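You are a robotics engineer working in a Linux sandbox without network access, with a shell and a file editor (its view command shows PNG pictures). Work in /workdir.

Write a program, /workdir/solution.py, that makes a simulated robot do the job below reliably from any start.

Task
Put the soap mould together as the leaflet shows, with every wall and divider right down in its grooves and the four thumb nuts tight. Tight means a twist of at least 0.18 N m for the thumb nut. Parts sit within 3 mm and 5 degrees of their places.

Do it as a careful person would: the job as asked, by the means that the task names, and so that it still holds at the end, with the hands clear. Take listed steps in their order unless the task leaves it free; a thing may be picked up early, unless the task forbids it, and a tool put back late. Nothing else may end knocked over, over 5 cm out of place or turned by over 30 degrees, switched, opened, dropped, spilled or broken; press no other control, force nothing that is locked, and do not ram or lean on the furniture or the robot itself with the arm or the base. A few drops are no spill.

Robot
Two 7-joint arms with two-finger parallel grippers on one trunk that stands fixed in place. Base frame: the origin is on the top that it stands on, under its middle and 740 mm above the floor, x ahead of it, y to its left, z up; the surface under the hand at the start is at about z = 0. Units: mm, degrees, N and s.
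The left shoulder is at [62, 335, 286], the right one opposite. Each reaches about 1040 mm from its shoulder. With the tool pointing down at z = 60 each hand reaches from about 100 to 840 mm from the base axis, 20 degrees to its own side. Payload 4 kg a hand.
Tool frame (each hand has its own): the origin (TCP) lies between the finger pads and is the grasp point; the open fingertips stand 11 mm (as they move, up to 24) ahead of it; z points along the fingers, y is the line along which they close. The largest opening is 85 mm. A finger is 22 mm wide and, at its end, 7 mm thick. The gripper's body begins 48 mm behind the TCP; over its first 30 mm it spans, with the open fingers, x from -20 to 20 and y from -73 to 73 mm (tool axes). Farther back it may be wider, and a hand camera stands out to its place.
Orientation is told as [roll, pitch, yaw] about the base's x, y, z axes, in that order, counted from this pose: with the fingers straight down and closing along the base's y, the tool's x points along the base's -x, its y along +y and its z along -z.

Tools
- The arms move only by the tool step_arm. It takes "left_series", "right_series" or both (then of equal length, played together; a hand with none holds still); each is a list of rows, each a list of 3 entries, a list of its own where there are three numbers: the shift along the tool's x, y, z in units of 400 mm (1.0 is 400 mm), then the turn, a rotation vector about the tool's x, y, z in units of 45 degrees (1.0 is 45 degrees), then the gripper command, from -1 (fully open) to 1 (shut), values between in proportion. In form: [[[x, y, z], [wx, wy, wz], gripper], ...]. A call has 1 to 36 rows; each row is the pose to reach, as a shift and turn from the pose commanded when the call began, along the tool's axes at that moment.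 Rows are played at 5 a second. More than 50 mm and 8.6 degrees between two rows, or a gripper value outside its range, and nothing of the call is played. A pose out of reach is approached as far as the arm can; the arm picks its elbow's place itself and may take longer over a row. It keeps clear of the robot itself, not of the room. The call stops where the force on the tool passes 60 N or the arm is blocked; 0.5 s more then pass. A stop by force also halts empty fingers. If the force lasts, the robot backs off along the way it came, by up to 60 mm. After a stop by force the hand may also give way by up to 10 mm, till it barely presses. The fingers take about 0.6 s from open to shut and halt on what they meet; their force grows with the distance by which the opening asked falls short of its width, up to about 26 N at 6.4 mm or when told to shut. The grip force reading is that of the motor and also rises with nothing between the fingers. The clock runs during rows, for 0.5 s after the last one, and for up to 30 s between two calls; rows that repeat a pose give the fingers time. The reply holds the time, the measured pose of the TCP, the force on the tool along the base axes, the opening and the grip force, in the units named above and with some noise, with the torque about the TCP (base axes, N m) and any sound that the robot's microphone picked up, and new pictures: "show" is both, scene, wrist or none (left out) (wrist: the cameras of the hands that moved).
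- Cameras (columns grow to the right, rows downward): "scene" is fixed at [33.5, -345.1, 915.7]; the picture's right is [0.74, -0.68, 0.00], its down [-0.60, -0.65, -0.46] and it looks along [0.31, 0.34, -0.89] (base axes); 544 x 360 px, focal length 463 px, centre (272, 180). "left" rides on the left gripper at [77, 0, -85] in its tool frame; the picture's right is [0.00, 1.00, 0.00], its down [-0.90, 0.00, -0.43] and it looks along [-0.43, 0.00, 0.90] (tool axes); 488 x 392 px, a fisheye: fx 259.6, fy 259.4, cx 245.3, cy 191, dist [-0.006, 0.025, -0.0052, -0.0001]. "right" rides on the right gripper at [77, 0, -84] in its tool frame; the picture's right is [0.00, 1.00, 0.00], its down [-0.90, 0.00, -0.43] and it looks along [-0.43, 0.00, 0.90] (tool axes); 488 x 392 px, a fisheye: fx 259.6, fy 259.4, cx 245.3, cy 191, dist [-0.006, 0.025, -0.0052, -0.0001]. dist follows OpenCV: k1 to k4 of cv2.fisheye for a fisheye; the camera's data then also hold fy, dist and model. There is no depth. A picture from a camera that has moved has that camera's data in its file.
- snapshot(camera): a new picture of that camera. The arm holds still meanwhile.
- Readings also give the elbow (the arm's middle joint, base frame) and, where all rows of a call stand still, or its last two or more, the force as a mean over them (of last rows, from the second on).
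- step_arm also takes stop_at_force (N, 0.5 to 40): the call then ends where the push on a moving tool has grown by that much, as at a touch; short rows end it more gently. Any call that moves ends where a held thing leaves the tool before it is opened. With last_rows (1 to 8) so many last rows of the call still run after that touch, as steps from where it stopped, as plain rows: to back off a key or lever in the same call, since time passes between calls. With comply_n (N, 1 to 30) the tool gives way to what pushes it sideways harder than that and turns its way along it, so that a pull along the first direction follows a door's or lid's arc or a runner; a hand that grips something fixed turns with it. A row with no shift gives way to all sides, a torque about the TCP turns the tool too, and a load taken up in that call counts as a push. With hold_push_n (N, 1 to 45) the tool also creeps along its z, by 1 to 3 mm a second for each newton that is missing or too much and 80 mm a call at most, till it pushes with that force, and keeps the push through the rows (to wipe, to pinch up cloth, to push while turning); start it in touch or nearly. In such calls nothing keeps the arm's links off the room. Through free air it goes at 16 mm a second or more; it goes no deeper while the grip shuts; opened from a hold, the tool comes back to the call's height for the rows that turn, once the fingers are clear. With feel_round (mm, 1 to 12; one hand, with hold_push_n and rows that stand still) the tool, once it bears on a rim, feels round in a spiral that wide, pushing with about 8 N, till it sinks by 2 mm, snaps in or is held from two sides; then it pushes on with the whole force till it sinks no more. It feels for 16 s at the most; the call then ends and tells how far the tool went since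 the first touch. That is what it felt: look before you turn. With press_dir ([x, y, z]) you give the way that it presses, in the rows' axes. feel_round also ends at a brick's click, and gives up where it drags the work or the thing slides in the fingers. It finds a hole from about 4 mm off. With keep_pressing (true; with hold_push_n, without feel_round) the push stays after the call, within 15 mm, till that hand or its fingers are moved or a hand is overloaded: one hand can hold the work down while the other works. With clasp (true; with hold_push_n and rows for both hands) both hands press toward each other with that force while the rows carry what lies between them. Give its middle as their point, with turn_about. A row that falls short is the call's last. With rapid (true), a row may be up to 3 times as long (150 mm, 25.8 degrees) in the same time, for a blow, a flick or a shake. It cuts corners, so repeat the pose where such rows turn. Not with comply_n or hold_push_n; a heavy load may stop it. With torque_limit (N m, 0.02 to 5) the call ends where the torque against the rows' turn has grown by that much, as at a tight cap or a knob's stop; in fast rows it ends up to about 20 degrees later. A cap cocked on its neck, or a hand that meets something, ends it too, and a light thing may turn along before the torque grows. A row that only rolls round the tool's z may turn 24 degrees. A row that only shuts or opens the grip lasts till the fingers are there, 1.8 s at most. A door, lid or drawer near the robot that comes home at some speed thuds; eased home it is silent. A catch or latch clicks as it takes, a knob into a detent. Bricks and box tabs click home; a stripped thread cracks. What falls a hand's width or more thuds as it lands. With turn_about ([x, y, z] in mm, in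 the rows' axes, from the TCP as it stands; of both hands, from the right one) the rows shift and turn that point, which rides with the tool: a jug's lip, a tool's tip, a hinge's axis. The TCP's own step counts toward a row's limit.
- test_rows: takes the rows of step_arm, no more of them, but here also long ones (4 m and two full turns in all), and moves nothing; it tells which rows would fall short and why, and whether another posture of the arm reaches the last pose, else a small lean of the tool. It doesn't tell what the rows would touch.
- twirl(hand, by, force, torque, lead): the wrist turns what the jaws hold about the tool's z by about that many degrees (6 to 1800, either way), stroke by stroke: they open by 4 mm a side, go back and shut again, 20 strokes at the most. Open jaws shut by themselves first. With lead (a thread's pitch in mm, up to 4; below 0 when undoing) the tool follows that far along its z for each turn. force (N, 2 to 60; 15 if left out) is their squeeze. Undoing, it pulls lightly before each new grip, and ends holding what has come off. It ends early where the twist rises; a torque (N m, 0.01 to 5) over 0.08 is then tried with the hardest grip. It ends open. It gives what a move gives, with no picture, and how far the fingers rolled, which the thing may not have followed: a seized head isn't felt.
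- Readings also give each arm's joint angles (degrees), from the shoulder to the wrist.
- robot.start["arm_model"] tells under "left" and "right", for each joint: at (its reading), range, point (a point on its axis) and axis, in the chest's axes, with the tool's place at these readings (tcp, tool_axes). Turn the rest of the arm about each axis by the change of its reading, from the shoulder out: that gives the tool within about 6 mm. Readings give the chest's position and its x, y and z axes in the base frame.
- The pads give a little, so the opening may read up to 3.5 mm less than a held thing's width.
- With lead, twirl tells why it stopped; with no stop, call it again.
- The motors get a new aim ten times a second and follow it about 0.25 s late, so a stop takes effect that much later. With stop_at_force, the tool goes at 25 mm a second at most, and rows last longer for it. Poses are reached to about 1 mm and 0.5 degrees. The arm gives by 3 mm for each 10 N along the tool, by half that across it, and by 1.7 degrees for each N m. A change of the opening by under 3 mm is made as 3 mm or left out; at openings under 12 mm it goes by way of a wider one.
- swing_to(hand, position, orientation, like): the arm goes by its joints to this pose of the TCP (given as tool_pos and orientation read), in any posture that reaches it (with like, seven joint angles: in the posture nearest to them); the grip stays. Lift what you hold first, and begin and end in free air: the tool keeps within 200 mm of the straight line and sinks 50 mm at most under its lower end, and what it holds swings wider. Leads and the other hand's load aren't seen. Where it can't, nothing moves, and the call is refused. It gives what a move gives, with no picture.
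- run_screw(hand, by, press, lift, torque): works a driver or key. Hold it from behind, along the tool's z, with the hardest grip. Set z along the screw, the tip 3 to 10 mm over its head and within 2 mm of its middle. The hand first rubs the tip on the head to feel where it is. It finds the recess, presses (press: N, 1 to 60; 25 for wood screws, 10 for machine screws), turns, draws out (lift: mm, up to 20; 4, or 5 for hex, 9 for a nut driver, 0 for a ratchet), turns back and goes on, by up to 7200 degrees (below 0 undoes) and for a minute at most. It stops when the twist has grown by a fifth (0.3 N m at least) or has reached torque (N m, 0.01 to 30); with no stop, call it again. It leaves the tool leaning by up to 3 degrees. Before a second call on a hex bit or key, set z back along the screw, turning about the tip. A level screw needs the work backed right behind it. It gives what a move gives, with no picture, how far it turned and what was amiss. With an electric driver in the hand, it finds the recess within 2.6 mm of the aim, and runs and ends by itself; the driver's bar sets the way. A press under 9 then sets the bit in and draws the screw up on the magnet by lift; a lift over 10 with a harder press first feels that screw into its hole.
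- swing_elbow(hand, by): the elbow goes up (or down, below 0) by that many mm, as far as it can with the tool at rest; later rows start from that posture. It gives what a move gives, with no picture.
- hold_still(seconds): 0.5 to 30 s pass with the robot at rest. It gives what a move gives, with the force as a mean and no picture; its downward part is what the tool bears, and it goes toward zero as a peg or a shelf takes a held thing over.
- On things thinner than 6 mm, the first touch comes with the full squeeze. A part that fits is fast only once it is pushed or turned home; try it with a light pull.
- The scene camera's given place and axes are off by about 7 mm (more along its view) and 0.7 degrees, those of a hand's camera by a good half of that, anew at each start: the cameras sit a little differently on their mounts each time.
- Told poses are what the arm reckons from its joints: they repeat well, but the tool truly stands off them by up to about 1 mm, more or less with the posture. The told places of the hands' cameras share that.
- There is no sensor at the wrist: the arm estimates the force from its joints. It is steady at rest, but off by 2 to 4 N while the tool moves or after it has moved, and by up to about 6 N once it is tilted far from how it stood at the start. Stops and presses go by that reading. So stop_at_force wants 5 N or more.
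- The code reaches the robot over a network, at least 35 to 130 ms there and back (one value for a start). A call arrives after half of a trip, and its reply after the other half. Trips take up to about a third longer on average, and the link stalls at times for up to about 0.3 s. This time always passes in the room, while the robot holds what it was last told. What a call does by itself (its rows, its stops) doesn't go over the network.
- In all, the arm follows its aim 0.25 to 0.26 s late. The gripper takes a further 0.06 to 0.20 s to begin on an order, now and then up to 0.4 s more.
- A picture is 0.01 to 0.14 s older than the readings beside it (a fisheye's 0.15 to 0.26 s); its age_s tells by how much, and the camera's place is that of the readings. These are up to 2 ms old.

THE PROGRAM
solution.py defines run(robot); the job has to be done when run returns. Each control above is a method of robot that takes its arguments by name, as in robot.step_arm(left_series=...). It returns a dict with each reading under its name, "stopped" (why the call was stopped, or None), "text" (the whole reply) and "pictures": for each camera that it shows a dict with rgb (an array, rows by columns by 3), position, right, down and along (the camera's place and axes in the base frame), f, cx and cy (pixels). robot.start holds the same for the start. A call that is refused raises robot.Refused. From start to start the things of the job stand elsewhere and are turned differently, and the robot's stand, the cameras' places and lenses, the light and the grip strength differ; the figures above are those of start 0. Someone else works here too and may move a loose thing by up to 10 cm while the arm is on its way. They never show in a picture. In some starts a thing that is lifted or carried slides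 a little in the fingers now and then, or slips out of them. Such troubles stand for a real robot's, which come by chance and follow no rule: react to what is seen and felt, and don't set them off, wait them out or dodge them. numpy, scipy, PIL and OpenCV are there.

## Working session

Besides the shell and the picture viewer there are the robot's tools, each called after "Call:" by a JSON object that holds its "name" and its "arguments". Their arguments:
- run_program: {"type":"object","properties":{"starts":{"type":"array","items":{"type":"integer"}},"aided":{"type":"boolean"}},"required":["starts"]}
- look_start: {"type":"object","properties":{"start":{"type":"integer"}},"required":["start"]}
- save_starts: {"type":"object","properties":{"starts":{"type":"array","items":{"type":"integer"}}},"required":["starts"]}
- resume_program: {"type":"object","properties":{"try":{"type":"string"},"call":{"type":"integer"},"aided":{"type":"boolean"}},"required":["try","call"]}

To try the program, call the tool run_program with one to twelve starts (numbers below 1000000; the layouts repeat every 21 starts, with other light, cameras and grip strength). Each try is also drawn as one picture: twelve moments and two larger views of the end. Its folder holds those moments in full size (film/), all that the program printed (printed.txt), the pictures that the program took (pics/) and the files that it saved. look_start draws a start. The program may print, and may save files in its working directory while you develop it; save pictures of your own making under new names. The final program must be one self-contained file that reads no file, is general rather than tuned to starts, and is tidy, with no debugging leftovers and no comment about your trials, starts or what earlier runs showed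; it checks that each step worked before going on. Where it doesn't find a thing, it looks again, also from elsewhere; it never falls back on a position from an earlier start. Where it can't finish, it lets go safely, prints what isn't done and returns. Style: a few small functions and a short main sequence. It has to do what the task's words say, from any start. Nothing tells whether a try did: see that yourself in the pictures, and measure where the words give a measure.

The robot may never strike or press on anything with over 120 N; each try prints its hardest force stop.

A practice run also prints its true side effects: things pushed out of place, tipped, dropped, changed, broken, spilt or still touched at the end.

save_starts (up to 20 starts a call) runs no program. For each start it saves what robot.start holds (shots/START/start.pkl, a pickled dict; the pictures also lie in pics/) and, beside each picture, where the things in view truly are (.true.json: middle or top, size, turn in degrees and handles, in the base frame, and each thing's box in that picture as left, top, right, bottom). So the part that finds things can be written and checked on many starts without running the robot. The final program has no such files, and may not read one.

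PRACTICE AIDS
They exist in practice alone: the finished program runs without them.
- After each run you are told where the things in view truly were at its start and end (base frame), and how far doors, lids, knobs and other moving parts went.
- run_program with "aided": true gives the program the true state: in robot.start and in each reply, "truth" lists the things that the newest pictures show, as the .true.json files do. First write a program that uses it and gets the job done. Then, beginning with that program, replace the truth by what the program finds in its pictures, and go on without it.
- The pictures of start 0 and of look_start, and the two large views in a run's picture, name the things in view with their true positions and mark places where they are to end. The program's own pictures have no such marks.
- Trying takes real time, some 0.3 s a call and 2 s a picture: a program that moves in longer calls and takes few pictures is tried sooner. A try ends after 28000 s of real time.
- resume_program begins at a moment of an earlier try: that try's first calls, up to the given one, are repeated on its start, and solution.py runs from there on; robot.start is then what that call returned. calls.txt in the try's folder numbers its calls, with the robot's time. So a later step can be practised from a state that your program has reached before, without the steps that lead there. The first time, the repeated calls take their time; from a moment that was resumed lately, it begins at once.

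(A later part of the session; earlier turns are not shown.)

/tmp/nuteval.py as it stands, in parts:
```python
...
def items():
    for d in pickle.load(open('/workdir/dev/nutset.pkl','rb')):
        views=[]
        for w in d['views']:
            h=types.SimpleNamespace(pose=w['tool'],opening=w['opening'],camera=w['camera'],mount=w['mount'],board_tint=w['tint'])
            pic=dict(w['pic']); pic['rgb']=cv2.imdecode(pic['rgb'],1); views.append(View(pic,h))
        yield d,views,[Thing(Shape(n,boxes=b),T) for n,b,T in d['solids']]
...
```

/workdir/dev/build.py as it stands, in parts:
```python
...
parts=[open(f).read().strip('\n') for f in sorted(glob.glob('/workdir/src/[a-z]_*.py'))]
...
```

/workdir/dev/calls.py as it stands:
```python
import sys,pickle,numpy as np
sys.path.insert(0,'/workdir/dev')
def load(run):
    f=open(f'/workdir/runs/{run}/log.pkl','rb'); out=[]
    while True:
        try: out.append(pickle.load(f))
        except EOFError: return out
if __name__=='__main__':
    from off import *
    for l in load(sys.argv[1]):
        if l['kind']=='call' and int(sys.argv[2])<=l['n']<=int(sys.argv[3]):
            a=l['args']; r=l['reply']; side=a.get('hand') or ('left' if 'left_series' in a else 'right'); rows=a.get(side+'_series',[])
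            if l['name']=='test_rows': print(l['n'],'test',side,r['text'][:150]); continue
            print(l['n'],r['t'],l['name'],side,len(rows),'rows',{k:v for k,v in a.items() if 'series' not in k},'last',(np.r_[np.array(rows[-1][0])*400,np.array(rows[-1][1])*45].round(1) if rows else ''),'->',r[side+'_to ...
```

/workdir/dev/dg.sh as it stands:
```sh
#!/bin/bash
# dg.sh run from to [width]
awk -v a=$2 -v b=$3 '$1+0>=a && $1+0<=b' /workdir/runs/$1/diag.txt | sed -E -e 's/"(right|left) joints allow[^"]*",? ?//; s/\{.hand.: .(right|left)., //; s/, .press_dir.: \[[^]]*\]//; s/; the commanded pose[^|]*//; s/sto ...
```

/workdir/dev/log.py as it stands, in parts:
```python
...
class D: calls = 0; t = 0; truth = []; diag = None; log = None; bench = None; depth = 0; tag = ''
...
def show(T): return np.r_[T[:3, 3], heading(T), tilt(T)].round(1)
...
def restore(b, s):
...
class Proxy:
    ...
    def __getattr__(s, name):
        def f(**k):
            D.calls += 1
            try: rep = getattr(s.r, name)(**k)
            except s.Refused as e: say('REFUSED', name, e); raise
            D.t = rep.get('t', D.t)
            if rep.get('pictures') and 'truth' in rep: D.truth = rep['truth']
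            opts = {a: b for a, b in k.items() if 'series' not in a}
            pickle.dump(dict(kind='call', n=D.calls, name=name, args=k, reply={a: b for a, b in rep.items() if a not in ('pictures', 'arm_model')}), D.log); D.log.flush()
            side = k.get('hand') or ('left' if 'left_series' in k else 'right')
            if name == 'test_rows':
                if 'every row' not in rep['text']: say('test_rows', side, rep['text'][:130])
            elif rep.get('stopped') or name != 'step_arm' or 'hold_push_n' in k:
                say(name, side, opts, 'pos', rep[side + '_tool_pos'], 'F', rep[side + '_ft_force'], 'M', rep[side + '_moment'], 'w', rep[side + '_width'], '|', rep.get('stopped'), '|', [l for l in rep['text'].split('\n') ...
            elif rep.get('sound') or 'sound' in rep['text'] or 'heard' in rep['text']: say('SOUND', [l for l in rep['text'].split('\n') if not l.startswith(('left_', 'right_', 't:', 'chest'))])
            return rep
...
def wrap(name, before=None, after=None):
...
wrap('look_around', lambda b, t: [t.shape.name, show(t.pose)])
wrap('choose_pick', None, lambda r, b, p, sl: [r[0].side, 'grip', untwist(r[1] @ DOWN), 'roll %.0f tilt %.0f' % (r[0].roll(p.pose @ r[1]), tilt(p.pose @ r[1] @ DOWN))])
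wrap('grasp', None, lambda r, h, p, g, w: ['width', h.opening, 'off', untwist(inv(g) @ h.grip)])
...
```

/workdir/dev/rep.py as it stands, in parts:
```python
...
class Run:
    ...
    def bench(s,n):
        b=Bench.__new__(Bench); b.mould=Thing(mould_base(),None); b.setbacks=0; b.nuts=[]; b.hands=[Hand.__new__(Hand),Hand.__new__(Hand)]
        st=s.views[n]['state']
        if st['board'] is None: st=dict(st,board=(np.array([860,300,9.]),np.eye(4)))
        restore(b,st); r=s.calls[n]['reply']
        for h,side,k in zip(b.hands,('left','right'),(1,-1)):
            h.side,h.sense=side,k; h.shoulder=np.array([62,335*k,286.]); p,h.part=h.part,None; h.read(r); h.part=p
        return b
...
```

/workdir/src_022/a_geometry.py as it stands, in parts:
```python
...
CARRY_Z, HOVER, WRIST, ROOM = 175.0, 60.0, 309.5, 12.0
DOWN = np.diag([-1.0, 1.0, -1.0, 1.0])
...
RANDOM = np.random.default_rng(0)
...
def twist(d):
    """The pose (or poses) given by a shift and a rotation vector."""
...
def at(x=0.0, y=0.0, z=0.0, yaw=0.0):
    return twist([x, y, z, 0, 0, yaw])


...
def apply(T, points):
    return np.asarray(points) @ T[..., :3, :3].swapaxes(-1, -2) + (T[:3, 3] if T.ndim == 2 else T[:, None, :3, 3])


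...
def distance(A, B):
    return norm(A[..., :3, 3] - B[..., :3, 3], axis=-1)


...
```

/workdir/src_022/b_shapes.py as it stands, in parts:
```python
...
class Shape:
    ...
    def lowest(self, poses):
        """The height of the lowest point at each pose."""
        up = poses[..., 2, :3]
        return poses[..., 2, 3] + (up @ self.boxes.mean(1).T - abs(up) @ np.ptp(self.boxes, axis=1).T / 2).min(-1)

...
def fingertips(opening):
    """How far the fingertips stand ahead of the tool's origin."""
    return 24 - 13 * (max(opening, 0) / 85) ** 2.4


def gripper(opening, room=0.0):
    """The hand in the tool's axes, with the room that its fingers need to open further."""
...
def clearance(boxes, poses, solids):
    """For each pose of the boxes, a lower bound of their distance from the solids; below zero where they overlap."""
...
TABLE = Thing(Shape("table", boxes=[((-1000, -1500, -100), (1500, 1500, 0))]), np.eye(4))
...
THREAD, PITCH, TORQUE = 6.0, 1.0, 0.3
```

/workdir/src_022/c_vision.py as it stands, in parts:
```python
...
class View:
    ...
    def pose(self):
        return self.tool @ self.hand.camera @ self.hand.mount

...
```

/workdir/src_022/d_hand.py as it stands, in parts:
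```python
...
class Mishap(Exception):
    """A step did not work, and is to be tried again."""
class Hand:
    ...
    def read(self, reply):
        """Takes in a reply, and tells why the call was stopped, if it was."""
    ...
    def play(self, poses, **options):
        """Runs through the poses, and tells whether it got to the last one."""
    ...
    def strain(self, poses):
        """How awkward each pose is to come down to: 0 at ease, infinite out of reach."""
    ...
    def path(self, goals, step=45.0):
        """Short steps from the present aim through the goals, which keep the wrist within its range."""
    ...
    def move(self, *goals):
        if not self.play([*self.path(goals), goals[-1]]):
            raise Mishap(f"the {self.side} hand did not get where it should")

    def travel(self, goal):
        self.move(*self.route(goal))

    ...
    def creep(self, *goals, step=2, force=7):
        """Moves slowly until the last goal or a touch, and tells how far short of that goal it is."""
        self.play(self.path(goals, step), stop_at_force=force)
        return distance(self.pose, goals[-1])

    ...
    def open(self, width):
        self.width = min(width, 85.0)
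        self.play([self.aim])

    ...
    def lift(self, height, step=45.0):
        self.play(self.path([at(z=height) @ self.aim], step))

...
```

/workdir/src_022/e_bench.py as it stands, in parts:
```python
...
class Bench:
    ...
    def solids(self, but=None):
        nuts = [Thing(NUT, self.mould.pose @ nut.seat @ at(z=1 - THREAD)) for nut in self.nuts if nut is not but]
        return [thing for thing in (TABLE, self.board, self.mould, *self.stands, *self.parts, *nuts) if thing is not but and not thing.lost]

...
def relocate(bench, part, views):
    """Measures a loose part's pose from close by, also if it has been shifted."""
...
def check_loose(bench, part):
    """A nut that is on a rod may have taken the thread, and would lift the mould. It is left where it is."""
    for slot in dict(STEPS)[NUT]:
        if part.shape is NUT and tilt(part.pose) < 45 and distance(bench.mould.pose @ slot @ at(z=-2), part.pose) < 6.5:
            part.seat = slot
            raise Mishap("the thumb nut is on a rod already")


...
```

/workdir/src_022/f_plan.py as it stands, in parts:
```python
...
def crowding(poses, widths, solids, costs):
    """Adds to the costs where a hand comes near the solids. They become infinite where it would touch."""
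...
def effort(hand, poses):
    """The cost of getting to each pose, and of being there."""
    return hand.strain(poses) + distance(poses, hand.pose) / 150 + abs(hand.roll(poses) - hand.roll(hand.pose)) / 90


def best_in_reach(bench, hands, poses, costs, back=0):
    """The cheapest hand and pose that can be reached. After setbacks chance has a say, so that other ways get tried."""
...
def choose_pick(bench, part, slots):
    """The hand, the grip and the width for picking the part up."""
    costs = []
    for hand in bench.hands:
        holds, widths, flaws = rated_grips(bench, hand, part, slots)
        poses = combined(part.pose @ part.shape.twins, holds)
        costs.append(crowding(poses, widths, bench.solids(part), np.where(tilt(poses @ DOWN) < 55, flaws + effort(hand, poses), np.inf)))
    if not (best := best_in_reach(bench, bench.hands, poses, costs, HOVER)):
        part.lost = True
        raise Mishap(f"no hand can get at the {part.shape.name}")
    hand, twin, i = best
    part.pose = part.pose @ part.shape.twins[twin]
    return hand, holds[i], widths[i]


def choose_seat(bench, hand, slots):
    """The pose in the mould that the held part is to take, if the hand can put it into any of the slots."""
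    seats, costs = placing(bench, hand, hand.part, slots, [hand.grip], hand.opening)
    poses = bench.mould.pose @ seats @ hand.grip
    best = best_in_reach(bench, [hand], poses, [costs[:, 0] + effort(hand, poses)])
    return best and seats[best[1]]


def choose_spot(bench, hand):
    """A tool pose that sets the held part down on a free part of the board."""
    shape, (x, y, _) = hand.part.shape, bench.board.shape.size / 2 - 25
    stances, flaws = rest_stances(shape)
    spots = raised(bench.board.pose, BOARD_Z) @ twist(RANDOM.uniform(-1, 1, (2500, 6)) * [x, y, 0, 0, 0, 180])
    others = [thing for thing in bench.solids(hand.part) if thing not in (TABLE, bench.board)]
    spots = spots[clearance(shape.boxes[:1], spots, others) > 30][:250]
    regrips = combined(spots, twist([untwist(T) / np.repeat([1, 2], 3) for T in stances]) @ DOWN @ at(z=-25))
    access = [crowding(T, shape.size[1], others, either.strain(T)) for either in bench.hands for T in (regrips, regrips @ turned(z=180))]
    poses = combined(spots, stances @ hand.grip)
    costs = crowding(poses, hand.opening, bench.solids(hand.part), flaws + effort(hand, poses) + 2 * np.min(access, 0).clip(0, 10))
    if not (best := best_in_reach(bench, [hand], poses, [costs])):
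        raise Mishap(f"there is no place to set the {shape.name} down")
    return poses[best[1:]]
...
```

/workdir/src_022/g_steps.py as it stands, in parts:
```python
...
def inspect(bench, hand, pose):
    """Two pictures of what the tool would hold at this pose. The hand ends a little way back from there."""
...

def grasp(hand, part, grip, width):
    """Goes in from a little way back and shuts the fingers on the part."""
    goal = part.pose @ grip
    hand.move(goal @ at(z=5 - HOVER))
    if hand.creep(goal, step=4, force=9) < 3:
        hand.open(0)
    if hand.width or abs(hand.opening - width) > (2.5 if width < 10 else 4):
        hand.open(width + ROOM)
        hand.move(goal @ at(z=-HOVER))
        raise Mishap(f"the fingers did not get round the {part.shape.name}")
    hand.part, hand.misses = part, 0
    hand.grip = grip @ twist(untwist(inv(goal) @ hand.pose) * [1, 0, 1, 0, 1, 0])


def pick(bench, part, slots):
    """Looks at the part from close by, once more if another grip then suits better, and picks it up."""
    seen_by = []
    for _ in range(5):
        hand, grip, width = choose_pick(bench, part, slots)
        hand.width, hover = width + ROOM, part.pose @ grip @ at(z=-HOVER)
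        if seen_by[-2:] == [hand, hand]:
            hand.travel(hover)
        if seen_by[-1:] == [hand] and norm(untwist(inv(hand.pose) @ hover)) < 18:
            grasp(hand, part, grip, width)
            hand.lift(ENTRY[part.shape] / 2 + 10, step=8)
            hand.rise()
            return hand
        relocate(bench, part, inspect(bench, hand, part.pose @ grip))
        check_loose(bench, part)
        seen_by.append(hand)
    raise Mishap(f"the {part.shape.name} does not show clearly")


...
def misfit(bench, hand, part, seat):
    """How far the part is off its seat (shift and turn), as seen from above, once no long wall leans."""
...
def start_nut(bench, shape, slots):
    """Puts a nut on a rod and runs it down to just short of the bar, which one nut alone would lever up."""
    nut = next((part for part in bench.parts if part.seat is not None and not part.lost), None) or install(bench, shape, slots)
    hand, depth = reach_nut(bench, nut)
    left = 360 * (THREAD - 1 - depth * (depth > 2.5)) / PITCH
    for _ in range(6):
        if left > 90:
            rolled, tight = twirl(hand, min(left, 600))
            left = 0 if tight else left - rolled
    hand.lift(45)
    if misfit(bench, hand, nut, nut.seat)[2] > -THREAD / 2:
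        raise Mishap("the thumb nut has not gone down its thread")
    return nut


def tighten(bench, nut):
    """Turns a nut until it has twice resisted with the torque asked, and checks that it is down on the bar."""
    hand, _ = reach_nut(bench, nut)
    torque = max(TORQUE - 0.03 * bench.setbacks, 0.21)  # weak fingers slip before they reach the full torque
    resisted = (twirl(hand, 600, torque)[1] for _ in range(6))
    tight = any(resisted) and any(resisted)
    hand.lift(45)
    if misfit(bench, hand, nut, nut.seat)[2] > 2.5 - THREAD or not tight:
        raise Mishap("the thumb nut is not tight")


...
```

```bash
cd /workdir && cat dev/drop.py; echo ------; cat dev/short.py; echo -----; cat dev/mini.py; echo ----; cat dev/rep.py | head -40
```

```text
def right_nut(bench):
    slots = dict(STEPS)[NUT]
    hand = next((hand for hand in bench.hands if hand.part), None) or pick(bench, seek(bench, NUT), slots)
    for _ in range(4):
        if choose_seat(bench, hand, slots) is not None: break
        hand = pick(bench, set_down(bench, hand), slots)
    else: raise Mishap('no grip')
    hand.travel(raised(hand.aim, 175)); hand.look()
    say('RESULT', true_near(*hand.part), show(hand.part.pose)); print('RESULT', true_near(*hand.part))
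    return hand
def drop(bench, hand, k):
    part = hand.part; pose = choose_spot(bench, hand)
    lean_by = (70, 0, 70, 70)[k]
    for a in (lean_by, -lean_by, 0):
        T = at(z=(70, 150, 110, 40)[k]) @ pose @ turned(y=a)
        if np.isfinite(hand.strain(T)) and hand.can_reach(T): break
    hand.travel(T); hand.let_go(); hand.robot.hold_still(seconds=3); part.lost = True; hand.rise()
def assemble(bench, left):
    hand = persist(bench, right_nut)
    for k in range(4):
        drop(bench, hand, k)
        hand = persist(bench, right_nut)
------

_install2 = install
def install(b, shape, slots):
    if shape is END_WALL: raise Unfinished
    return _install2(b, shape, slots)
-----
import numpy as np, cv2, pickle, os, time
from scipy.spatial.transform import Rotation as Rot
R0=np.diag([-1.,1.,-1.])
def rot(roll=0,pitch=0,yaw=0):
    return Rot.from_euler('xyz',[roll,pitch,yaw],degrees=True).as_matrix()@R0
class Arm:
    def __init__(s,robot,side):
        s.robot=robot; s.side=side; s.grip=-1.; s.read(robot.start); s.cp=s.p.copy(); s.cR=s.R.copy()
    def read(s,r):
        s.r=r; s.p=np.array(r[s.side+'_tool_pos'],float); s.R=rot(*r[s.side+'_orientation'])
        s.f=np.array(r[s.side+'_ft_force']); s.w=r[s.side+'_width']; s.j=r[s.side+'_joint angles']
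    def go(s,p=None,R=None,grip=None,step=45,turn=8,hold=0,**kw):
        p=s.cp if p is None else np.array(p,float); R=s.cR if R is None else R
        if grip is not None: s.grip=grip
        while True:
            d=s.cR.T@(p-s.cp); w=Rot.from_matrix(s.cR.T@R).as_rotvec(degrees=True)
            n=max(1,int(np.ceil(max(np.linalg.norm(d)/step,np.linalg.norm(w)/turn))))
            m=min(n,36-hold)
            ks=[(i+1)/n for i in range(m)]+[m/n]*hold
            rows=[[list(d*k/400),list(w*k/45),s.grip] for k in ks]
            r=s.robot.step_arm(**{s.side+'_series':rows},**kw)
            s.cp=s.cp+s.cR@d*ks[-1]; s.cR=s.cR@Rot.from_rotvec(w*ks[-1],degrees=True).as_matrix()
            s.read(r)
            if r['stopped']:
                print('STOP',r['stopped']); s.cp=s.p.copy(); s.cR=s.R.copy(); return r
            if m==n: return r
    def err(s):
        return np.round(s.p-s.cp,2), np.round(Rot.from_matrix(s.R@s.cR.T).as_rotvec(degrees=True),2)
    def snap(s):
        r=s.robot.snapshot(camera=s.side); s.sr=r; return r['pictures'][s.side]
----
"""Loads a logged run for offline work."""
import sys,pickle,time,glob,types
sys.path.insert(0,'/workdir/dev')
for f in sorted(glob.glob('/workdir/src/[a-z]_*.py')): exec(compile(open(f).read(),f,'exec'))
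_src=open('/workdir/dev/log.py').read(); exec(_src[:_src.index('class Proxy')])
from sheet import sheet
from calls import load
class Run:
    def __init__(s,name):
        s.name=name; s.log=load(name); s.views={l['n']:l for l in s.log if l['kind']=='view'}; s.calls={l['n']:l for l in s.log if l['kind']=='call'}
    def bench(s,n):
        b=Bench.__new__(Bench); b.mould=Thing(mould_base(),None); b.setbacks=0; b.nuts=[]; b.hands=[Hand.__new__(Hand),Hand.__new__(Hand)]
        st=s.views[n]['state']
        if st['board'] is None: st=dict(st,board=(np.array([860,300,9.]),np.eye(4)))
        restore(b,st); r=s.calls[n]['reply']
        for h,side,k in zip(b.hands,('left','right'),(1,-1)):
            h.side,h.sense=side,k; h.shoulder=np.array([62,335*k,286.]); p,h.part=h.part,None; h.read(r); h.part=p
        return b
    def view(s,n,b=None):
        l=s.views[n]; b=b or s.bench(n); h=b.hands[l['side']=='right']; h.opening=l['opening']
        pic=dict(l['pic']); pic['rgb']=cv2.imdecode(pic['rgb'],1); v=View(pic,h); v.n=n; v.truth=l['truth']; v.tag=l['tag']; return v
def truth_near(truth,shape,T):
    c=[t for t in truth if t['name']==(shape.name if shape.name!='base' else 'mould base')]
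    return min(c,key=lambda t:norm(np.array(t['centre'])-T[:3,3])) if c else None
def draw(v,items,scale=1,solids=(),crop=None):
    im=cv2.resize(v.rgb[...,::-1],None,fx=scale,fy=scale,interpolation=cv2.INTER_CUBIC); P=[]
    for s,T in items:
        m=match(s,T,v,1.5,solids); p=v.project(apply(T,m[0])); P+=list(p)
        for q,f,n,st in zip(p,m[1],m[2],m[4]):
            cv2.circle(im,tuple(np.int32((q+.5)*scale)),1 if scale>1 else 0,(0,255,0) if abs((q-f)@n)<.8 and st>.5 else (0,0,255),-1)
    if crop:
        c=np.int32(np.mean(P,0)*scale); h=crop*scale//2; c=np.clip(c,h,np.array(im.shape[1::-1])-h); im=im[c[1]-h:c[1]+h,c[0]-h:c[0]+h].copy()
    cv2.putText(im,str(v.n),(5,18),0,0.6,(0,0,255),2)
    return im
```

```bash
cd /workdir && python3 - <<'E'
p='src/f_plan.py'; s=open(p).read()
s=s.replace('''    """The hand, the grip and the width for picking the part up."""''','''    """The hand, the grip and the width for picking the part up, if any fingers get round it."""''')
s=s.replace('''    if not (best := best_in_reach(bench, bench.hands, poses, costs, HOVER)):
        part.lost = True
        raise Mishap(f"no hand can get at the {part.shape.name}")
    hand, twin, i = best
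    part.pose = part.pose @ part.shape.twins[twin]
    return hand, holds[i], widths[i]
''','''    if not (best := best_in_reach(bench, bench.hands, poses, costs, HOVER)):
        return None
    hand, twin, i = best
    part.pose = part.pose @ part.shape.twins[twin]
    return hand, holds[i], widths[i]


def choose_touch(bench, part):
    """The hand and the grip, one of no width, for pressing on top of the part."""
    shape, T = part
    height = (shape.size / 2 / (abs(T[2, :3]) + 1e-9)).min() + fingertips(0)
    places = apply(T, np.outer((0, 0.2, -0.2, 0.4, -0.4), shape.size * [1, 0, 0]))
    poses = np.array([at(*place + [0, 0, height], yaw) @ DOWN for place, yaw in product(places, range(0, 360, 15))])
    costs = [crowding(poses, 0, bench.solids(part), effort(hand, poses) + distance(poses, T) / 10) for hand in bench.hands]
    if not (best := best_in_reach(bench, bench.hands, poses, costs, HOVER)):
        part.lost = True
        raise Mishap(f"no hand can get at the {shape.name}")
    return best[0], inv(T) @ poses[best[1]], 0


def choose_shift(bench, hand, part):
    """The level shift, of a hand and the part under its fingers, that leaves both the most room."""
    ways = np.radians(range(0, 360, 15))
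    shifts = [twist(length * np.c_[np.cos(ways), np.sin(ways), np.zeros((len(ways), 4))]) for length in (10, 25, 40)]
    others = [thing for thing in bench.solids(part) if thing not in (TABLE, bench.board)]
    room = [clearance(part.shape.boxes[:1], shift @ part.pose, others).clip(-5, 30) for shift in shifts]
    room += [10 * clearance(gripper(0).boxes, shift @ hand.pose, others).clip(-5, 3) for shift in shifts]
    return shifts[-1][(sum(room) - hand.strain(shifts[-1] @ hand.pose) + RANDOM.normal(0, 1 + bench.setbacks / 2, len(ways))).argmax()]
''')
open(p,'w').write(s)
p='src/g_steps.py'; s=open(p).read()
s=s.replace('''def pick(bench, part, slots):''','''def drag_clear(bench, hand, part, grip):
    """Presses the shut fingers on top of the part and drags it to where there is more room."""
    hand.open(0)
    hand.move(at(z=15) @ part.pose @ grip)
    hand.creep(at(z=-4) @ part.pose @ grip, force=6)
    shift = choose_shift(bench, hand, part)
    hand.play(hand.path([shift @ hand.aim], 2), hold_push_n=6)
    part.pose, part.fallen = shift @ part.pose, True
    hand.lift(45)


def pick(bench, part, slots):''')
s=s.replace('''        hand, grip, width = choose_pick(bench, part, slots)
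''','''        hand, grip, width = choose_pick(bench, part, slots) or choose_touch(bench, part)
''')
s=s.replace('''< 18:
            grasp(hand, part, grip, width)
''','''< 18:
            if not width:
                drag_clear(bench, hand, part, grip)
                raise Mishap(f"the {part.shape.name} lay too close to something, and had to be dragged clear")
            grasp(hand, part, grip, width)
''')
s=s.replace("if misfit(bench, hand, nut, nut.seat)[2] > -THREAD / 2:","if misfit(bench, hand, nut, nut.seat)[2] > 4 - THREAD:")
s=s.replace("[2] > 2.5 - THREAD or not tight:","[2] > 3.5 - THREAD or not tight:")
open(p,'w').write(s)
p='dev/log.py'; s=open(p).read()
s=s.replace("wrap('choose_pick', None, lambda r, b, p, sl: [r[0].side,","wrap('choose_touch', None, lambda r, b, p: [r[0].side, show(p.pose @ r[1] @ DOWN)])\nwrap('choose_shift', None, lambda r, *a: [show(r)])\nwrap('choose_pick', None, lambda r, b, p, sl: ['none'] if r is None else [r[0].side,")
open(p,'w').write(s)
E
cat > dev/mkres.py <<'E'
"""mkres.py RUN CALL [stop shape]: writes dev/res.py, which resumes from the check entry at that call."""
import sys,pickle,base64
sys.path.insert(0,'/workdir/dev')
from calls import load
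log=load(sys.argv[1]); n=int(sys.argv[2])
c=[l for l in log if l['kind']=='check' and l['n']==n][-1]
st=pickle.load(open('/workdir/shots/0/start.pkl','rb'))
keep=dict(arm_model=st['arm_model'],pictures={k:{a:b for a,b in v.items() if a!='rgb'} for k,v in st['pictures'].items()})
blob=base64.b64encode(pickle.dumps((c,keep))).decode()
open('/workdir/dev/res.py','w').write(f'''import base64
CHECK, KEEP = pickle.loads(base64.b64decode({blob!r}))
STOP = {(sys.argv[3] if len(sys.argv)>3 else None)!r}
_run2 = run
def run(robot):
    class R:
        start, Refused = dict(robot.start, **KEEP), robot.Refused
        def __getattr__(s, n): return getattr(robot, n)
    D.calls = CHECK['n']; _run2(R())
def take_stock(b): restore(b, CHECK['state'])
_assemble = assemble
def assemble(b, left):
    for shape in list(left):
        if shape.name == CHECK['shape']:
            left[shape] = CHECK['slots']; break
        left[shape] = []
    names = [s.name for s in left]
    _assemble(b, {{s: v for s, v in left.items() if STOP is None or names.index(s.name) < names.index(STOP)}})
''')
print(c['shape'],len(c['slots']),[(p[0],p[3]) for p in c['state']['parts']])
E
python3 dev/mkres.py 022_start150 338 "clamp bar" && python3 dev/build.py log.py res.py
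```

```text
short divider 1 [('short divider', False), ('clamp bar', False), ('clamp bar', False), ('thumb nut', False), ('thumb nut', False), ('thumb nut', False), ('thumb nut', False)]
```

Call:
{"name": "resume_program", "arguments": {"try": "022_start150", "call": 338, "aided": true}}

```text
start 150: the program ran to its end; ended at 959 s after 210 calls; force stops 0; side effects: none; picture: runs/023_start150/film.png
truly, at the start (base frame, mm): mould base middle [310.0, 140.0, 53.0], turned -90.0 degrees; long wall middle [280.0, 370.0, 34.0], turned 0.0 degrees; end wall middle [202.0, -150.0, 34.0], turned 180.0 degrees; clamp bar middle [260.0, -258.0, 25.0], turned -90.0 degrees; long wall middle [280.0, 316.0, 34.0], turned 0.0 degrees; end wall middle [358.0, -150.0, 34.0], turned 0.0 degrees; clamp bar middle [260.0, -312.0, 25.0], turned -90.0 degrees; long divider middle [280.0, 425.0, 30.0], turned 0.0 degrees; short divider middle [206.0, -205.0, 30.0], turned 0.0 degrees; short divider middle [354.0, -205.0, 30.0], turned 0.0 degrees; short divider middle [250.0, 480.0, 30.0], turned 0.0 degrees; thumb nut middle [121.0, 259.0, 12.0], turned 93.0 degrees; thumb nut middle [142.0, 208.0, 17.0], turned -108.0 degrees; thumb nut middle [121.0, 117.0, 12.0], turned 85.0 degrees; thumb nut middle [132.0, 57.0, 17.0], turned 22.0 degrees; mould leaflet middle [548.0, 163.0, 133.0], turned -90.0 degrees
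truly, at the end (base frame, mm): mould base middle [310.0, 140.0, 53.0], turned -90.0 degrees; long wall middle [239.0, 140.0, 46.0], turned -90.0 degrees; end wall middle [311.0, 244.0, 46.0], turned -180.0 degrees; clamp bar middle [260.0, -258.0, 25.0], turned -90.0 degrees; long wall middle [381.0, 140.0, 46.0], turned 90.0 degrees; end wall middle [311.0, 36.0, 46.0], turned 0.0 degrees; clamp bar middle [260.0, -312.0, 25.0], turned -90.0 degrees; long divider middle [310.0, 140.0, 48.0], turned -90.0 degrees; short divider middle [311.0, 90.0, 48.0], turned -180.0 degrees; short divider middle [330.0, -33.0, 11.0], turned 1.0 degrees; short divider middle [310.0, 190.0, 48.0], turned 0.0 degrees; thumb nut middle [121.0, 259.0, 12.0], turned 93.0 degrees; thumb nut middle [142.0, 208.0, 17.0], turned -108.0 degrees; thumb nut middle [120.0, 116.0, 11.0], turned 81.0 degrees; thumb nut middle [132.0, 57.0, 17.0], turned 22.0 degrees; mould leaflet middle [548.0, 163.0, 133.0], turned -90.0 degrees
Setback: the short divider lay too close to something, and had to be dragged clear
Setback: the short divider lay too close to something, and had to be dragged clear
Setback: the short divider lay too close to something, and had to be dragged clear
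Setback: the short divider lay too close to something, and had to be dragged clear
Setback: the short divider lay too close to something, and had to be dragged clear
Setback: the short divider lay too close to something, and had to be dragged clear
Setback: no hand can get at the short divider
Setback: the short divider lay too close to something, and had to be dragged clear
Setback: the short divider lay too close to something, and had to be dragged clear
Setback: the short divider lay too close to something, and had to be dragged clear
Setback: the short divider lay too close to something, and had to be dragged clear
Setback: the short divider lay too close to something, and had to be dragged clear
Not done. Still to fit: 1 x short divider, 2 x clamp bar, 4 x thumb nut - nuts still to tighten: 4
```

```bash
cd /workdir; dev/dg.sh 023_start150 338 420 260
```

```text
 338 0.0 install short divider 1 setbacks 0
 338 0.0 pick short divider [330.9 -29.7 12.1 0.3 89. ] fallen
 338 0.0 -> choose_pick none
 339 0.0 -> choose_touch left [330.9 -29.7 38.1 180. 0. ]
 343 629.0 -> refine short divider [341, 343] q 0.91 moved [-0.1 -0.3 -0.3 -0.6 -0. -0.1] T[-0.8 -0. -1.4] dyaw 1 tilt 90
 343 629.0 -> relocate [330.5 -29.8 11. 0.2 90. ] T[-0.5 -0.2 -0. ] dyaw 1 tilt 90 notches 36 other -62
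 343 629.0 -> choose_pick none
 344 629.0 -> choose_touch left [330.5 -29.8 37. 180. 0. ]
 347 634.8 left {'stop_at_force': 6} pos [331.1, -29.6, 37.2] F [-0.3, 0.2, 2.6] w 0.0 | r10 TOUCH
 347 634.8 -> choose_shift [-20. -34.6 0. 0. 0. ]
 348 639.4 left {'hold_push_n': 6} pos [312.2, -61.6, 33.1] F [2.3, 7.8, 5.9] w 0.0 | None 
 349 640.2 MISHAP in pick the short divider lay too close to something, and had to be dragged clear
 350 642.1 install short divider 1 setbacks 1
 350 642.1 pick short divider [310.5 -64.4 11. 0.2 90. ] fallen
 351 642.1 -> choose_pick left grip [-51. 20.4 0. -90. 0. 0. ] roll -58 tilt 0
 355 647.2 -> refine short divider [353, 355] q 0.52 moved [ -2.4 -9. -5. -25.4 0.3 -0.2] T[17.1 39.4 9. ] dyaw 1 tilt 90
 355 647.2 -> search short divider [353, 355] [330.2 -29.9 11.7 -0. 85. ] 0.80 [335. -31.9 19.3 3.9 85.7] 0.38 cpu 1.8
 355 647.2 -> refine short divider [353, 355] q 0.85 moved [ 0.4 -0.8 -0. -3.7 -0. 0.3] T[-0.7 0. -1.5] dyaw 1 tilt 90
 355 647.2 -> refine short divider [353, 355] q 0.70 moved [-5.2 -6.5 -2.6 5.5 -1.9 -1.4] T[ 0.1 0. -1.5] dyaw 0 tilt 90
 355 647.2 -> relocate [329.8 -29.7 11. 0.6 90. ] T[ 0.2 -0.3 -0. ] dyaw 0 tilt 90 notches 41 other -34 cpu 3.2
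 355 647.2 -> choose_pick none
 356 647.2 -> choose_touch left [329.8 -29.7 37. 180. 0. ]
 360 655.8 -> refine short divider [358, 360] q 0.95 moved [ 0.9 -1.3 -0.3 0.9 0.3 -0.2] T[-0.7 0. -1.3] dyaw 1 tilt 90
 360 655.8 -> relocate [330.5 -29.8 11. 0.2 90. ] T[-0.5 -0.2 -0. ] dyaw 1 tilt 90 notches 35 other -64
 360 655.8 -> choose_pick none
 361 655.8 -> choose_touch left [330.5 -29.8 37. 180. 0. ]
 365 662.7 left {'stop_at_force': 6} pos [330.0, -29.4, 37.0] F [1.5, 1.1, 3.6] w 0.0 | r10 TOUCH
 365 662.7 -> choose_shift [-10.4 -38.6 0. 0. 0. ]
 366 667.3 left {'hold_push_n': 6} pos [320.1, -67.1, 32.9] F [1.8, 5.6, 6.0] w 0.0 | None 
 367 668.1 MISHAP in pick the short divider lay too close to something, and had to be dragged clear
 368 669.4 install short divider 1 setbacks 2
 368 669.4 pick short divider [320.1 -68.4 11. 0.2 90. ] fallen
 369 669.4 -> choose_pick left grip [-51. 20.4 0. -90. 0. 0. ] roll -58 tilt 0
 373 674.9 -> refine short divider [371, 373] q 0.60 moved [-0.9 -3.5 -3. -9.6 -0.4 -5.5] T[ 9. 41.4 3.5] dyaw 6 tilt 90
 373 674.9 -> search short divider [371, 373] [ 330.3 -29.6 11.1 -179.5 86.7] 0.78 [336. -31.3 19.7 -0.1 92.2] 0.47 cpu 1.7
 373 674.9 -> refine short divider [371, 373] q 0.81 moved [-0.7 1.4 -0.3 1.3 0.1 -0.3] T[-1. 0. -1.5] dyaw 1 tilt 90
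 373 674.9 -> refine short divider [371, 373] q 0.79 moved [-4.6 6.8 1.5 3.6 -0.2 0.1] T[-1.3 0.1 -1.8] dyaw 1 tilt 90
 373 674.9 -> relocate [ 330.2 -29.6 11. -179.4 90. ] T[-0.2 -0.4 -0. ] dyaw 0 tilt 90 notches 42 other -34 cpu 3.2
 373 674.9 -> choose_pick none
 374 674.9 -> choose_touch left [330.2 -29.6 37. 180. 0. ]
 378 682.9 -> refine short divider [376, 378] q 0.92 moved [-0.5 1.2 -0.4 -1.2 -0.2 -0.2] T[-0.7 0.1 -1.2] dyaw 1 tilt 90
 378 682.9 -> relocate [ 330.5 -29.9 11. -179.7 90. ] T[-0.5 -0.1 -0. ] dyaw 1 tilt 90 notches 41 other -64
 378 682.9 -> choose_pick none
 379 682.9 -> choose_touch left [330.5 -29.9 37. 180. 0. ]
 383 690.0 left {'stop_at_force': 6} pos [330.5, -30.2, 36.9] F [2.5, 1.0, 3.0] w 0.0 | r10 TOUCH
 383 690.0 -> choose_shift [-10.4 -38.6 0. 0. 0. ]
 384 694.6 left {'hold_push_n': 6} pos [320.4, -67.1, 33.0] F [2.4, 5.0, 6.2] w 0.0 | None 
 385 695.6 MISHAP in pick the short divider lay too close to something, and had to be dragged clear
 386 696.7 install short divider 1 setbacks 3
 386 696.7 pick short divider [ 320.2 -68.5 11. -179.7 90. ] fallen
 387 696.7 -> choose_pick left grip [-51. 20.4 0. -90. 0. 0. ] roll -58 tilt 0
 391 702.1 -> refine short divider [389, 391] q 0.18 moved [ -4.2 -10.3 3.6 -8.7 -1.5 3.3] T[ 5.6 34.9 10.3] dyaw -1 tilt 90
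 391 702.1 -> search short divider [389, 391] [ 329.7 -29.4 11.1 -178.7 88. ] 0.81 [335.7 -31.9 18.3 0.1 96.5] 0.35 cpu 1.8
 391 702.1 -> refine short divider [389, 391] q 0.79 moved [ 0.2 -0.1 0. -1. -0.5 -0.4] T[ 0.4 -0.6 0. ] dyaw 1 tilt 90
 391 702.1 -> refine short divider [389, 391] q 0.82 moved [-5.9 6.7 3.4 8.5 0.3 0.7] T[ 0.2 -0.6 -0.3] dyaw 0 tilt 90
 391 702.1 -> relocate [329.9 -29.2 11. 0.5 90. ] T[ 0.1 -0.8 -0. ] dyaw 1 tilt 90 notches 36 other -29 cpu 3.4
 391 702.1 -> choose_pick none
 392 702.1 -> choose_touch left [ 329.9 -29.2 37. -165. 0. ]
 396 710.3 -> refine short divider [394, 396] q 0.94 moved [ 1.1 -1.6 -0.8 1. 0.1 -0.2] T[-1. -0. -1.6] dyaw 1 tilt 90
 396 710.3 -> relocate [330.7 -30. 11. 0.3 90. ] T[-0.7 -0. -0. ] dyaw 1 tilt 90 notches 43 other -63
 396 710.3 -> choose_pick none
 397 710.3 -> choose_touch left [ 330.7 -30. 37. -165. 0. ]
 401 717.4 left {'stop_at_force': 6} pos [330.5, -29.8, 37.1] F [-0.2, 0.7, 4.6] w 0.0 | r10 TOUCH
 401 717.4 -> choose_shift [ 10.4 -38.6 0. 0. 0. ]
 402 722.0 left {'hold_push_n': 6} pos [340.7, -68.0, 33.1] F [-0.5, 5.9, 5.0] w 0.0 | None 
 403 722.7 MISHAP in pick the short divider lay too close to something, and had to be dragged clear
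 404 724.0 install short divider 1 setbacks 4
 404 724.0 pick short divider [341. -68.6 11. 0.3 90. ] fallen
 405 724.0 -> choose_pick left grip [ 51. 20.4 0. -90. 0. 0. ] roll -66 tilt 0
 409 729.3 -> refine short divider [407, 409] q 0.00 moved [ -3.8 -11.5 -0.5 -11. 0.3 -2.3] T[-14.8 39.1 11.5] dyaw 2 tilt 90
 409 729.3 -> search short divider [407, 409] [ 330.5 -30.3 12.1 -179.3 88.4] 0.83 [330.4 -32.3 19.5 -5.2 82.5] 0.22 cpu 1.9
 409 729.3 -> refine short divider [407, 409] q 0.84 moved [-0.1 0.6 -0. 1.1 -0.2 -0.4] T[-0.6 0.4 -1.7] dyaw 1 tilt 90
 409 729.3 -> refine short divider [407, 409] q 0.89 moved [-0.4 7.4 0.1 1.9 -1.7 3.2] T[-0.5 1.3 -1.3] dyaw 1 tilt 90
 409 729.3 -> relocate [330.4 -29.7 11. 0.3 90. ] T[-0.4 -0.3 -0. ] dyaw 1 tilt 90 notches 64 other -63 cpu 3.4
 409 729.3 -> choose_pick none
 410 729.3 -> choose_touch left [ 330.4 -29.7 37. -165. 0. ]
 414 737.5 -> refine short divider [412, 414] q 0.94 moved [ 0.7 -1.8 -0.1 1.2 -0. -0.2] T[-1.1 -0.2 -1.8] dyaw 1 tilt 90
 414 737.5 -> relocate [330.7 -29.8 11. 0.3 90. ] T[-0.7 -0.2 -0. ] dyaw 1 tilt 90 notches 46 other -65
 414 737.5 -> choose_pick none
 415 737.5 -> choose_touch left [ 330.7 -29.8 37. -165. 0. ]
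 419 744.1 left {'stop_at_force': 6} pos [330.5, -30.1, 36.8] F [0.1, 1.7, 3.1] w 0.0 | r10 TOUCH
 419 744.1 -> choose_shift [ -0. -40. 0. 0. 0.]
 420 748.7 left {'hold_push_n': 6} pos [330.8, -67.2, 33.2] F [-0.6, 9.1, 8.8] w 0.0 | None 
```

```bash
cd /workdir && python3 - <<'E'
p='src/f_plan.py'; s=open(p).read()
a=s.index('def choose_touch'); b=s.index('def choose_seat')
s=s[:a]+'''def pushes(shape, T):
    """Where shut fingers may stand beside a part, and the level shifts by which they may push it from there."""
    for side in range(0, 360, 90):
        face = at(*T[:2, 3], shape.lowest(T), side + np.degrees(np.arctan2(T[1, 0], T[0, 0])))
        depth, width, height = abs(inv(face) @ T)[:3, :3] @ shape.size
        for across, share, yaw, way, length in product((0, 0.3, -0.3), (0, 0.4), range(0, 360, 90), (0, 0.6, -0.6), (45, 90)):
            start = face @ at(-depth / 2 - 16, across * width, max(1.5, share * height) + fingertips(0), yaw) @ DOWN
            yield start, np.r_[face[:3, :2] @ [np.cos(way), np.sin(way)] * length, 0, 0, 0]


def choose_push(bench, part):
    """The hand, its pose beside the part, and the shift that leaves the part the most room on the board."""
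    solids, (starts, shifts) = bench.solids(part), map(np.array, zip(*pushes(*part)))
    others = [thing for thing in solids if thing not in (TABLE, bench.board)]
    beyond = abs(apply(inv(bench.board.pose), part.pose[:3, 3] + shifts[:, :3])) - bench.board.shape.size / 2
    costs = norm(shifts, axis=1) / 15 + (beyond[:, :2].max(1) + 20).clip(0) / 3
    for shift in (twist(share * shifts) for share in (0, 0.3, 0.6, 1)):
        room = clearance(part.shape.boxes[:1], shift @ part.pose, others)
        costs = crowding(shift @ starts, 0, solids, costs - room.clip(-5, 0) - room.clip(0, 35) / 8)
    if not (best := best_in_reach(bench, bench.hands, starts, [costs + effort(hand, starts) for hand in bench.hands], HOVER)):
        part.lost = True
        raise Mishap(f"no hand can get at the {part.shape.name}")
    return best[0], starts[best[1]], twist(shifts[best[1]])


'''+s[b:]
open(p,'w').write(s)
p='src/g_steps.py'; s=open(p).read()
a=s.index('def drag_clear'); b=s.index('def pick(')
s=s[:a]+'''def push_clear(bench, part):
    """Pushes a part that no fingers get round to where there is more room."""
    hand, start, _ = choose_push(bench, part)
    relocate(bench, part, inspect(bench, hand, start))
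    check_loose(bench, part)
    hand, start, shift = choose_push(bench, part)
    hand.width = 0
    hand.travel(at(z=30) @ start)
    if hand.creep(start, step=4, force=9) < 2:
        hand.creep(shift @ start, step=4, force=10)
        part.pose, part.fallen = at(*0.8 * (hand.pose - start)[:2, 3]) @ part.pose, True
    hand.lift(45)


'''+s[b:]
s=s.replace('''        hand, grip, width = choose_pick(bench, part, slots) or choose_touch(bench, part)
''','''        if not (choice := choose_pick(bench, part, slots)):
            push_clear(bench, part)
            raise Mishap(f"the {part.shape.name} lay too close to something")
        hand, grip, width = choice
''')
s=s.replace('''            if not width:
                drag_clear(bench, hand, part, grip)
                raise Mishap(f"the {part.shape.name} lay too close to something, and had to be dragged clear")
''','')
open(p,'w').write(s)
p='dev/log.py'; s=open(p).read()
s=s.replace("wrap('choose_touch', None, lambda r, b, p: [r[0].side, show(p.pose @ r[1] @ DOWN)])\nwrap('choose_shift', None, lambda r, *a: [show(r)])\n","wrap('choose_push', None, lambda r, b, p: [r[0].side, show(r[1] @ DOWN), r[2][:2, 3]])\n")
open(p,'w').write(s)
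E
cat > /tmp/pp.py <<'E'
exec(open('/workdir/dev/rep.py').read())
r=Run('023_start150'); b=r.bench(343)
for h in b.hands: h.can_reach=lambda *a:True; h.park=lambda:None
t=time.time(); h,s,sh=choose_push(b,b.parts[0]); print(show(b.parts[0].pose),h.side,show(s@DOWN),sh[:3,3],time.time()-t)
E
python3 /tmp/pp.py; python3 dev/build.py log.py res.py
```

```text
[330.9 -29.7  12.1   0.3  89. ] left [ 247.5  -42.8   35.6 -179.7    0. ] [ 37.3 -25.2   0. ] 0.36477160453796387
```

Call:
{"name": "resume_program", "arguments": {"try": "022_start150", "call": 338, "aided": true}}

```text
start 150: the program ran to its end; ended at 877 s after 154 calls; force stops 0; side effects: none; picture: runs/024_start150/film.png
truly, at the start (base frame, mm): mould base middle [310.0, 140.0, 53.0], turned -90.0 degrees; long wall middle [280.0, 370.0, 34.0], turned 0.0 degrees; end wall middle [202.0, -150.0, 34.0], turned 180.0 degrees; clamp bar middle [260.0, -258.0, 25.0], turned -90.0 degrees; long wall middle [280.0, 316.0, 34.0], turned 0.0 degrees; end wall middle [358.0, -150.0, 34.0], turned 0.0 degrees; clamp bar middle [260.0, -312.0, 25.0], turned -90.0 degrees; long divider middle [280.0, 425.0, 30.0], turned 0.0 degrees; short divider middle [206.0, -205.0, 30.0], turned 0.0 degrees; short divider middle [354.0, -205.0, 30.0], turned 0.0 degrees; short divider middle [250.0, 480.0, 30.0], turned 0.0 degrees; thumb nut middle [121.0, 259.0, 12.0], turned 93.0 degrees; thumb nut middle [142.0, 208.0, 17.0], turned -108.0 degrees; thumb nut middle [121.0, 117.0, 12.0], turned 85.0 degrees; thumb nut middle [132.0, 57.0, 17.0], turned 22.0 degrees; mould leaflet middle [548.0, 163.0, 133.0], turned -90.0 degrees
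truly, at the end (base frame, mm): mould base middle [310.0, 140.0, 53.0], turned -90.0 degrees; long wall middle [239.0, 140.0, 46.0], turned -90.0 degrees; end wall middle [311.0, 244.0, 46.0], turned -180.0 degrees; clamp bar middle [260.0, -258.0, 25.0], turned -90.0 degrees; long wall middle [382.0, 140.0, 46.0], turned 90.0 degrees; end wall middle [311.0, 36.0, 46.0], turned 0.0 degrees; clamp bar middle [260.0, -312.0, 25.0], turned -90.0 degrees; long divider middle [310.0, 140.0, 48.0], turned -90.0 degrees; short divider middle [311.0, 90.0, 48.0], turned -180.0 degrees; short divider middle [311.0, 141.0, 48.0], turned -180.0 degrees; short divider middle [310.0, 190.0, 48.0], turned 0.0 degrees; thumb nut middle [121.0, 259.0, 12.0], turned 93.0 degrees; thumb nut middle [142.0, 208.0, 17.0], turned -108.0 degrees; thumb nut middle [121.0, 117.0, 12.0], turned 82.0 degrees; thumb nut middle [132.0, 57.0, 17.0], turned 22.0 degrees; mould leaflet middle [548.0, 163.0, 133.0], turned -90.0 degrees
Setback: the short divider lay too close to something
Setback: the short divider lay too close to something
Setback: the short divider lay too close to something
Setback: the short divider lay too close to something
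Setback: the short divider lay too close to something
Setback: the short divider lay too close to something
Setback: the short divider lay too close to something
The mould is together and its nuts are tight.
```

```bash
cd /workdir; dev/dg.sh 024_start150 338 500 200 | grep -v "refine\|search"
```

```text
 338 0.0 install short divider 1 setbacks 0
 338 0.0 pick short divider [330.9 -29.7 12.1 0.3 89. ] fallen
 338 0.0 -> choose_pick none
 339 0.0 -> choose_push left [ 247.5 -42.8 35.6 -179.7 0. ] [ 37.3 -25.2]
 343 629.3 -> relocate [330.8 -30.3 13. 0.1 89.2] T[-0.8 0.3 -2. ] dyaw 1 tilt 90 notches 81 other -65
 344 629.3 -> choose_push left [ 247.3 -43.4 36.5 -179.6 0. ] [ 37.3 -25.2]
 348 637.6 MISHAP in pick the short divider lay too close to something
 349 639.0 install short divider 1 setbacks 1
 349 639.0 pick short divider [360.7 -50.4 13. 0.1 89.2] fallen
 350 639.0 -> choose_pick left grip [ 51. 20.4 0. -90. 0. 0. ] roll -63 tilt 1
 354 643.4 -> relocate [332.6 -30.1 12.7 0.4 88.2] T[-0.6 0.1 -1.7] dyaw 1 tilt 90 notches 50 other -59 cpu 3.2
 354 643.4 -> choose_pick none
 355 643.4 -> choose_push left [ 249.2 -43.9 36.1 -179.2 0. ] [ 37.5 -24.9]
 359 651.6 -> relocate [332.1 -30.2 13.2 0.2 89.6] T[-0.1 0.2 -2.2] dyaw 1 tilt 90 notches 79 other -71
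 360 651.6 -> choose_push left [ 248.8 -44.1 36.6 -179.1 0. ] [ 37.5 -24.8]
 364 660.4 MISHAP in pick the short divider lay too close to something
 365 661.8 install short divider 1 setbacks 2
 365 661.8 pick short divider [362.6 -49.8 13.2 0.2 89.6] fallen
 366 661.8 -> choose_pick left grip [ 51. 20.4 0. -90. 0. 0. ] roll -64 tilt 1
 370 666.1 -> relocate [332.5 -30.3 12.7 0.6 86.8] T[-0.5 0.3 -1.7] dyaw 0 tilt 90 notches 64 other -57 cpu 2.9
 370 666.1 -> choose_pick none
 371 666.1 -> choose_push left [ 249.2 -44.1 36. -179.2 0. ] [ 37.5 -24.9]
 375 674.3 -> relocate [332.2 -30.1 12.7 0.6 89.6] T[-0.2 0.1 -1.7] dyaw 0 tilt 90 notches 86 other -62
 376 674.3 -> choose_push left [ 248.9 -44. 36.3 -179.1 0. ] [ 37.5 -24.8]
 380 683.1 MISHAP in pick the short divider lay too close to something
 381 685.0 install short divider 1 setbacks 3
 381 685.0 pick short divider [362.4 -50. 12.7 0.6 89.6] fallen
 382 685.0 -> choose_pick left grip [-51. 20.4 0. -90. 0. 0. ] roll -54 tilt 0
 386 691.2 -> relocate [ 346.8 -28.2 11. -174.7 90. ] T[ 0.2 0.2 -0. ] dyaw -0 tilt 90 notches 55 other -42 cpu 3.2
 386 691.2 -> choose_pick none
 387 691.2 -> choose_push left [429.9 -20.5 34.6 95.3 0. ] [-34.6 -28.7]
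 391 701.6 -> relocate [ 346.8 -27.4 11.2 -174.1 92.3] T[ 0.2 -0.6 -0.2] dyaw -1 tilt 90 notches 76 other -66
 392 701.6 -> choose_push left [429.9 -19.1 34.6 95.7 0. ] [-34.4 -29. ]
 396 711.0 MISHAP in pick the short divider lay too close to something
 397 712.2 install short divider 1 setbacks 4
 397 712.2 pick short divider [ 319.8 -50.5 11.2 -174.1 92.3] fallen
 398 712.2 -> choose_pick left grip [-51. -21.4 0. 90. 0. 0. ] roll 108 tilt 2
 402 719.7 -> relocate [ 321.3 -31.1 11. -179. 90. ] T[-0.3 -0.9 -0. ] dyaw -0 tilt 90 notches 36 other -65 cpu 3.4
 402 719.7 -> choose_pick none
 403 719.7 -> choose_push left [238. -45.2 34.5 1. 0. ] [ 37.6 -24.7]
 407 729.1 -> relocate [ 321.1 -31.3 11. -179. 90. ] T[-0.1 -0.7 -0. ] dyaw 0 tilt 90 notches 63 other -30
 408 729.1 -> choose_push left [237.9 -45.3 34.5 1. 0. ] [ 37.6 -24.8]
 412 737.7 MISHAP in pick the short divider lay too close to something
 413 739.6 install short divider 1 setbacks 5
 413 739.6 pick short divider [ 351.3 -50.8 11. -179. 90. ] fallen
 414 739.6 -> choose_pick left grip [ 51. 20.4 0. -90. 0. 0. ] roll -64 tilt 0
 418 749.5 -> relocate [341. -29.8 11. 6.7 90. ] T[ 0. -0.2 -0. ] dyaw 0 tilt 90 notches 67 other -67 cpu 3.4
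 418 749.5 -> choose_pick none
 419 749.5 -> choose_push left [259.5 -52.1 34.6 96.7 0. ] [ 39.8 -20.9]
 423 759.9 -> relocate [341.5 -28.9 11. 7.2 90. ] T[-0.5 -1.1 -0. ] dyaw -0 tilt 90 notches 34 other -62
 424 759.9 -> choose_push left [260.2 -51.9 34.6 97.2 0. ] [ 40. -20.5]
 428 768.4 MISHAP in pick the short divider lay too close to something
 429 769.6 install short divider 1 setbacks 6
 429 769.6 pick short divider [373.5 -45.7 11. 7.2 90. ] fallen
 430 769.6 -> choose_pick left grip [ 51. 20.4 0. -90. 0. 0. ] roll -68 tilt 0
 434 776.0 -> relocate [ 366.1 -28.1 12.6 -169. 88.5] T[-1.1 0.1 -1.6] dyaw 1 tilt 90 notches 82 other -57
 434 776.0 -> choose_pick none
 435 776.0 -> choose_push left [ 286.7 -57. 35.1 -168.6 0. ] [ 41.4 -17.5]
 439 781.9 -> relocate [ 366. -28.4 13.6 -169.5 89.6] T[-1. 0.4 -2.6] dyaw 2 tilt 90 notches 77 other -63
 440 781.9 -> choose_push left [ 286.6 -57.2 35.9 -168.7 0. ] [ 41.4 -17.6]
 444 790.7 MISHAP in pick the short divider lay too close to something
 445 792.6 install short divider 1 setbacks 7
 445 792.6 pick short divider [ 398.9 -42. 13.6 -169.5 89.6] fallen
 446 792.6 -> choose_pick left grip [-51. 20.4 0. -90. 0. 0. ] roll -60 tilt 1
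 450 799.5 -> relocate [ 384.2 -26.3 13.6 -166.1 89.9] T[-2.2 -0.7 -2.6] dyaw 1 tilt 90 notches 46 other -42
 451 799.5 -> choose_pick left grip [-57. -20.5 0. 89.4 -12.6 -12.6] roll 95 tilt 16
 455 809.7 -> relocate [380.8 -26.9 12.9 14.6 90.2] T[ 1.2 -0.1 -1.9] dyaw 0 tilt 90 notches 94 other -55
 456 809.7 -> choose_pick left grip [-57. -20.5 0. 89.4 -12.6 -12.6] roll 96 tilt 16
 460 817.6 -> grasp width 42.0 off [-0.1 0. -0.4 0. 0.1 -0. ]
 462 820.2 hand_over left
 472 841.1 -> grasp width 3.9 off [-0.3 0. 0.6 0. -0. 0. ]
 472 841.1 let go at [ 53.5 -156.2 189.7 -157.9 27.9] F [1.4, 1.0, -1.8] w 42.0
 476 845.7 put right [ 0. 0. 21. 180. 0.] roll 78
 478 848.8 mould [478] q 0.87 moved [ 0.3 0. -0.2] T[-0.7 -0.1 -0. ] dyaw 0 tilt 0
 480 851.1 mould [480] q 0.79 moved [-0.1 -0.4 -0. ] T[-0.6 0.3 -0. ] dyaw 0 tilt 0
 484 864.8 right {'stop_at_force': 7} pos [293.4, 140.3, 61.1] F [-0.1, -2.2, 0.8] w 3.9 | r23 TOUCH
 484 864.8 -> work_in 0.7
 484 864.8 let go at [ 0.1 0.5 21.8 -180. 0.1] F [-0.1, -2.2, 0.8] w 3.9
 486 866.6 misfit
 490 871.1 mould [488, 490] q 0.77 moved [-0.2 0.4 -0. ] T[-0.5 -0.1 -0. ] dyaw 0 tilt 0
 490 871.1 -> misfit [-1.1 -0.5 0.7 -0. 1.2 -0.2]
 492 877.4 END cpu 36 rss 153
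```

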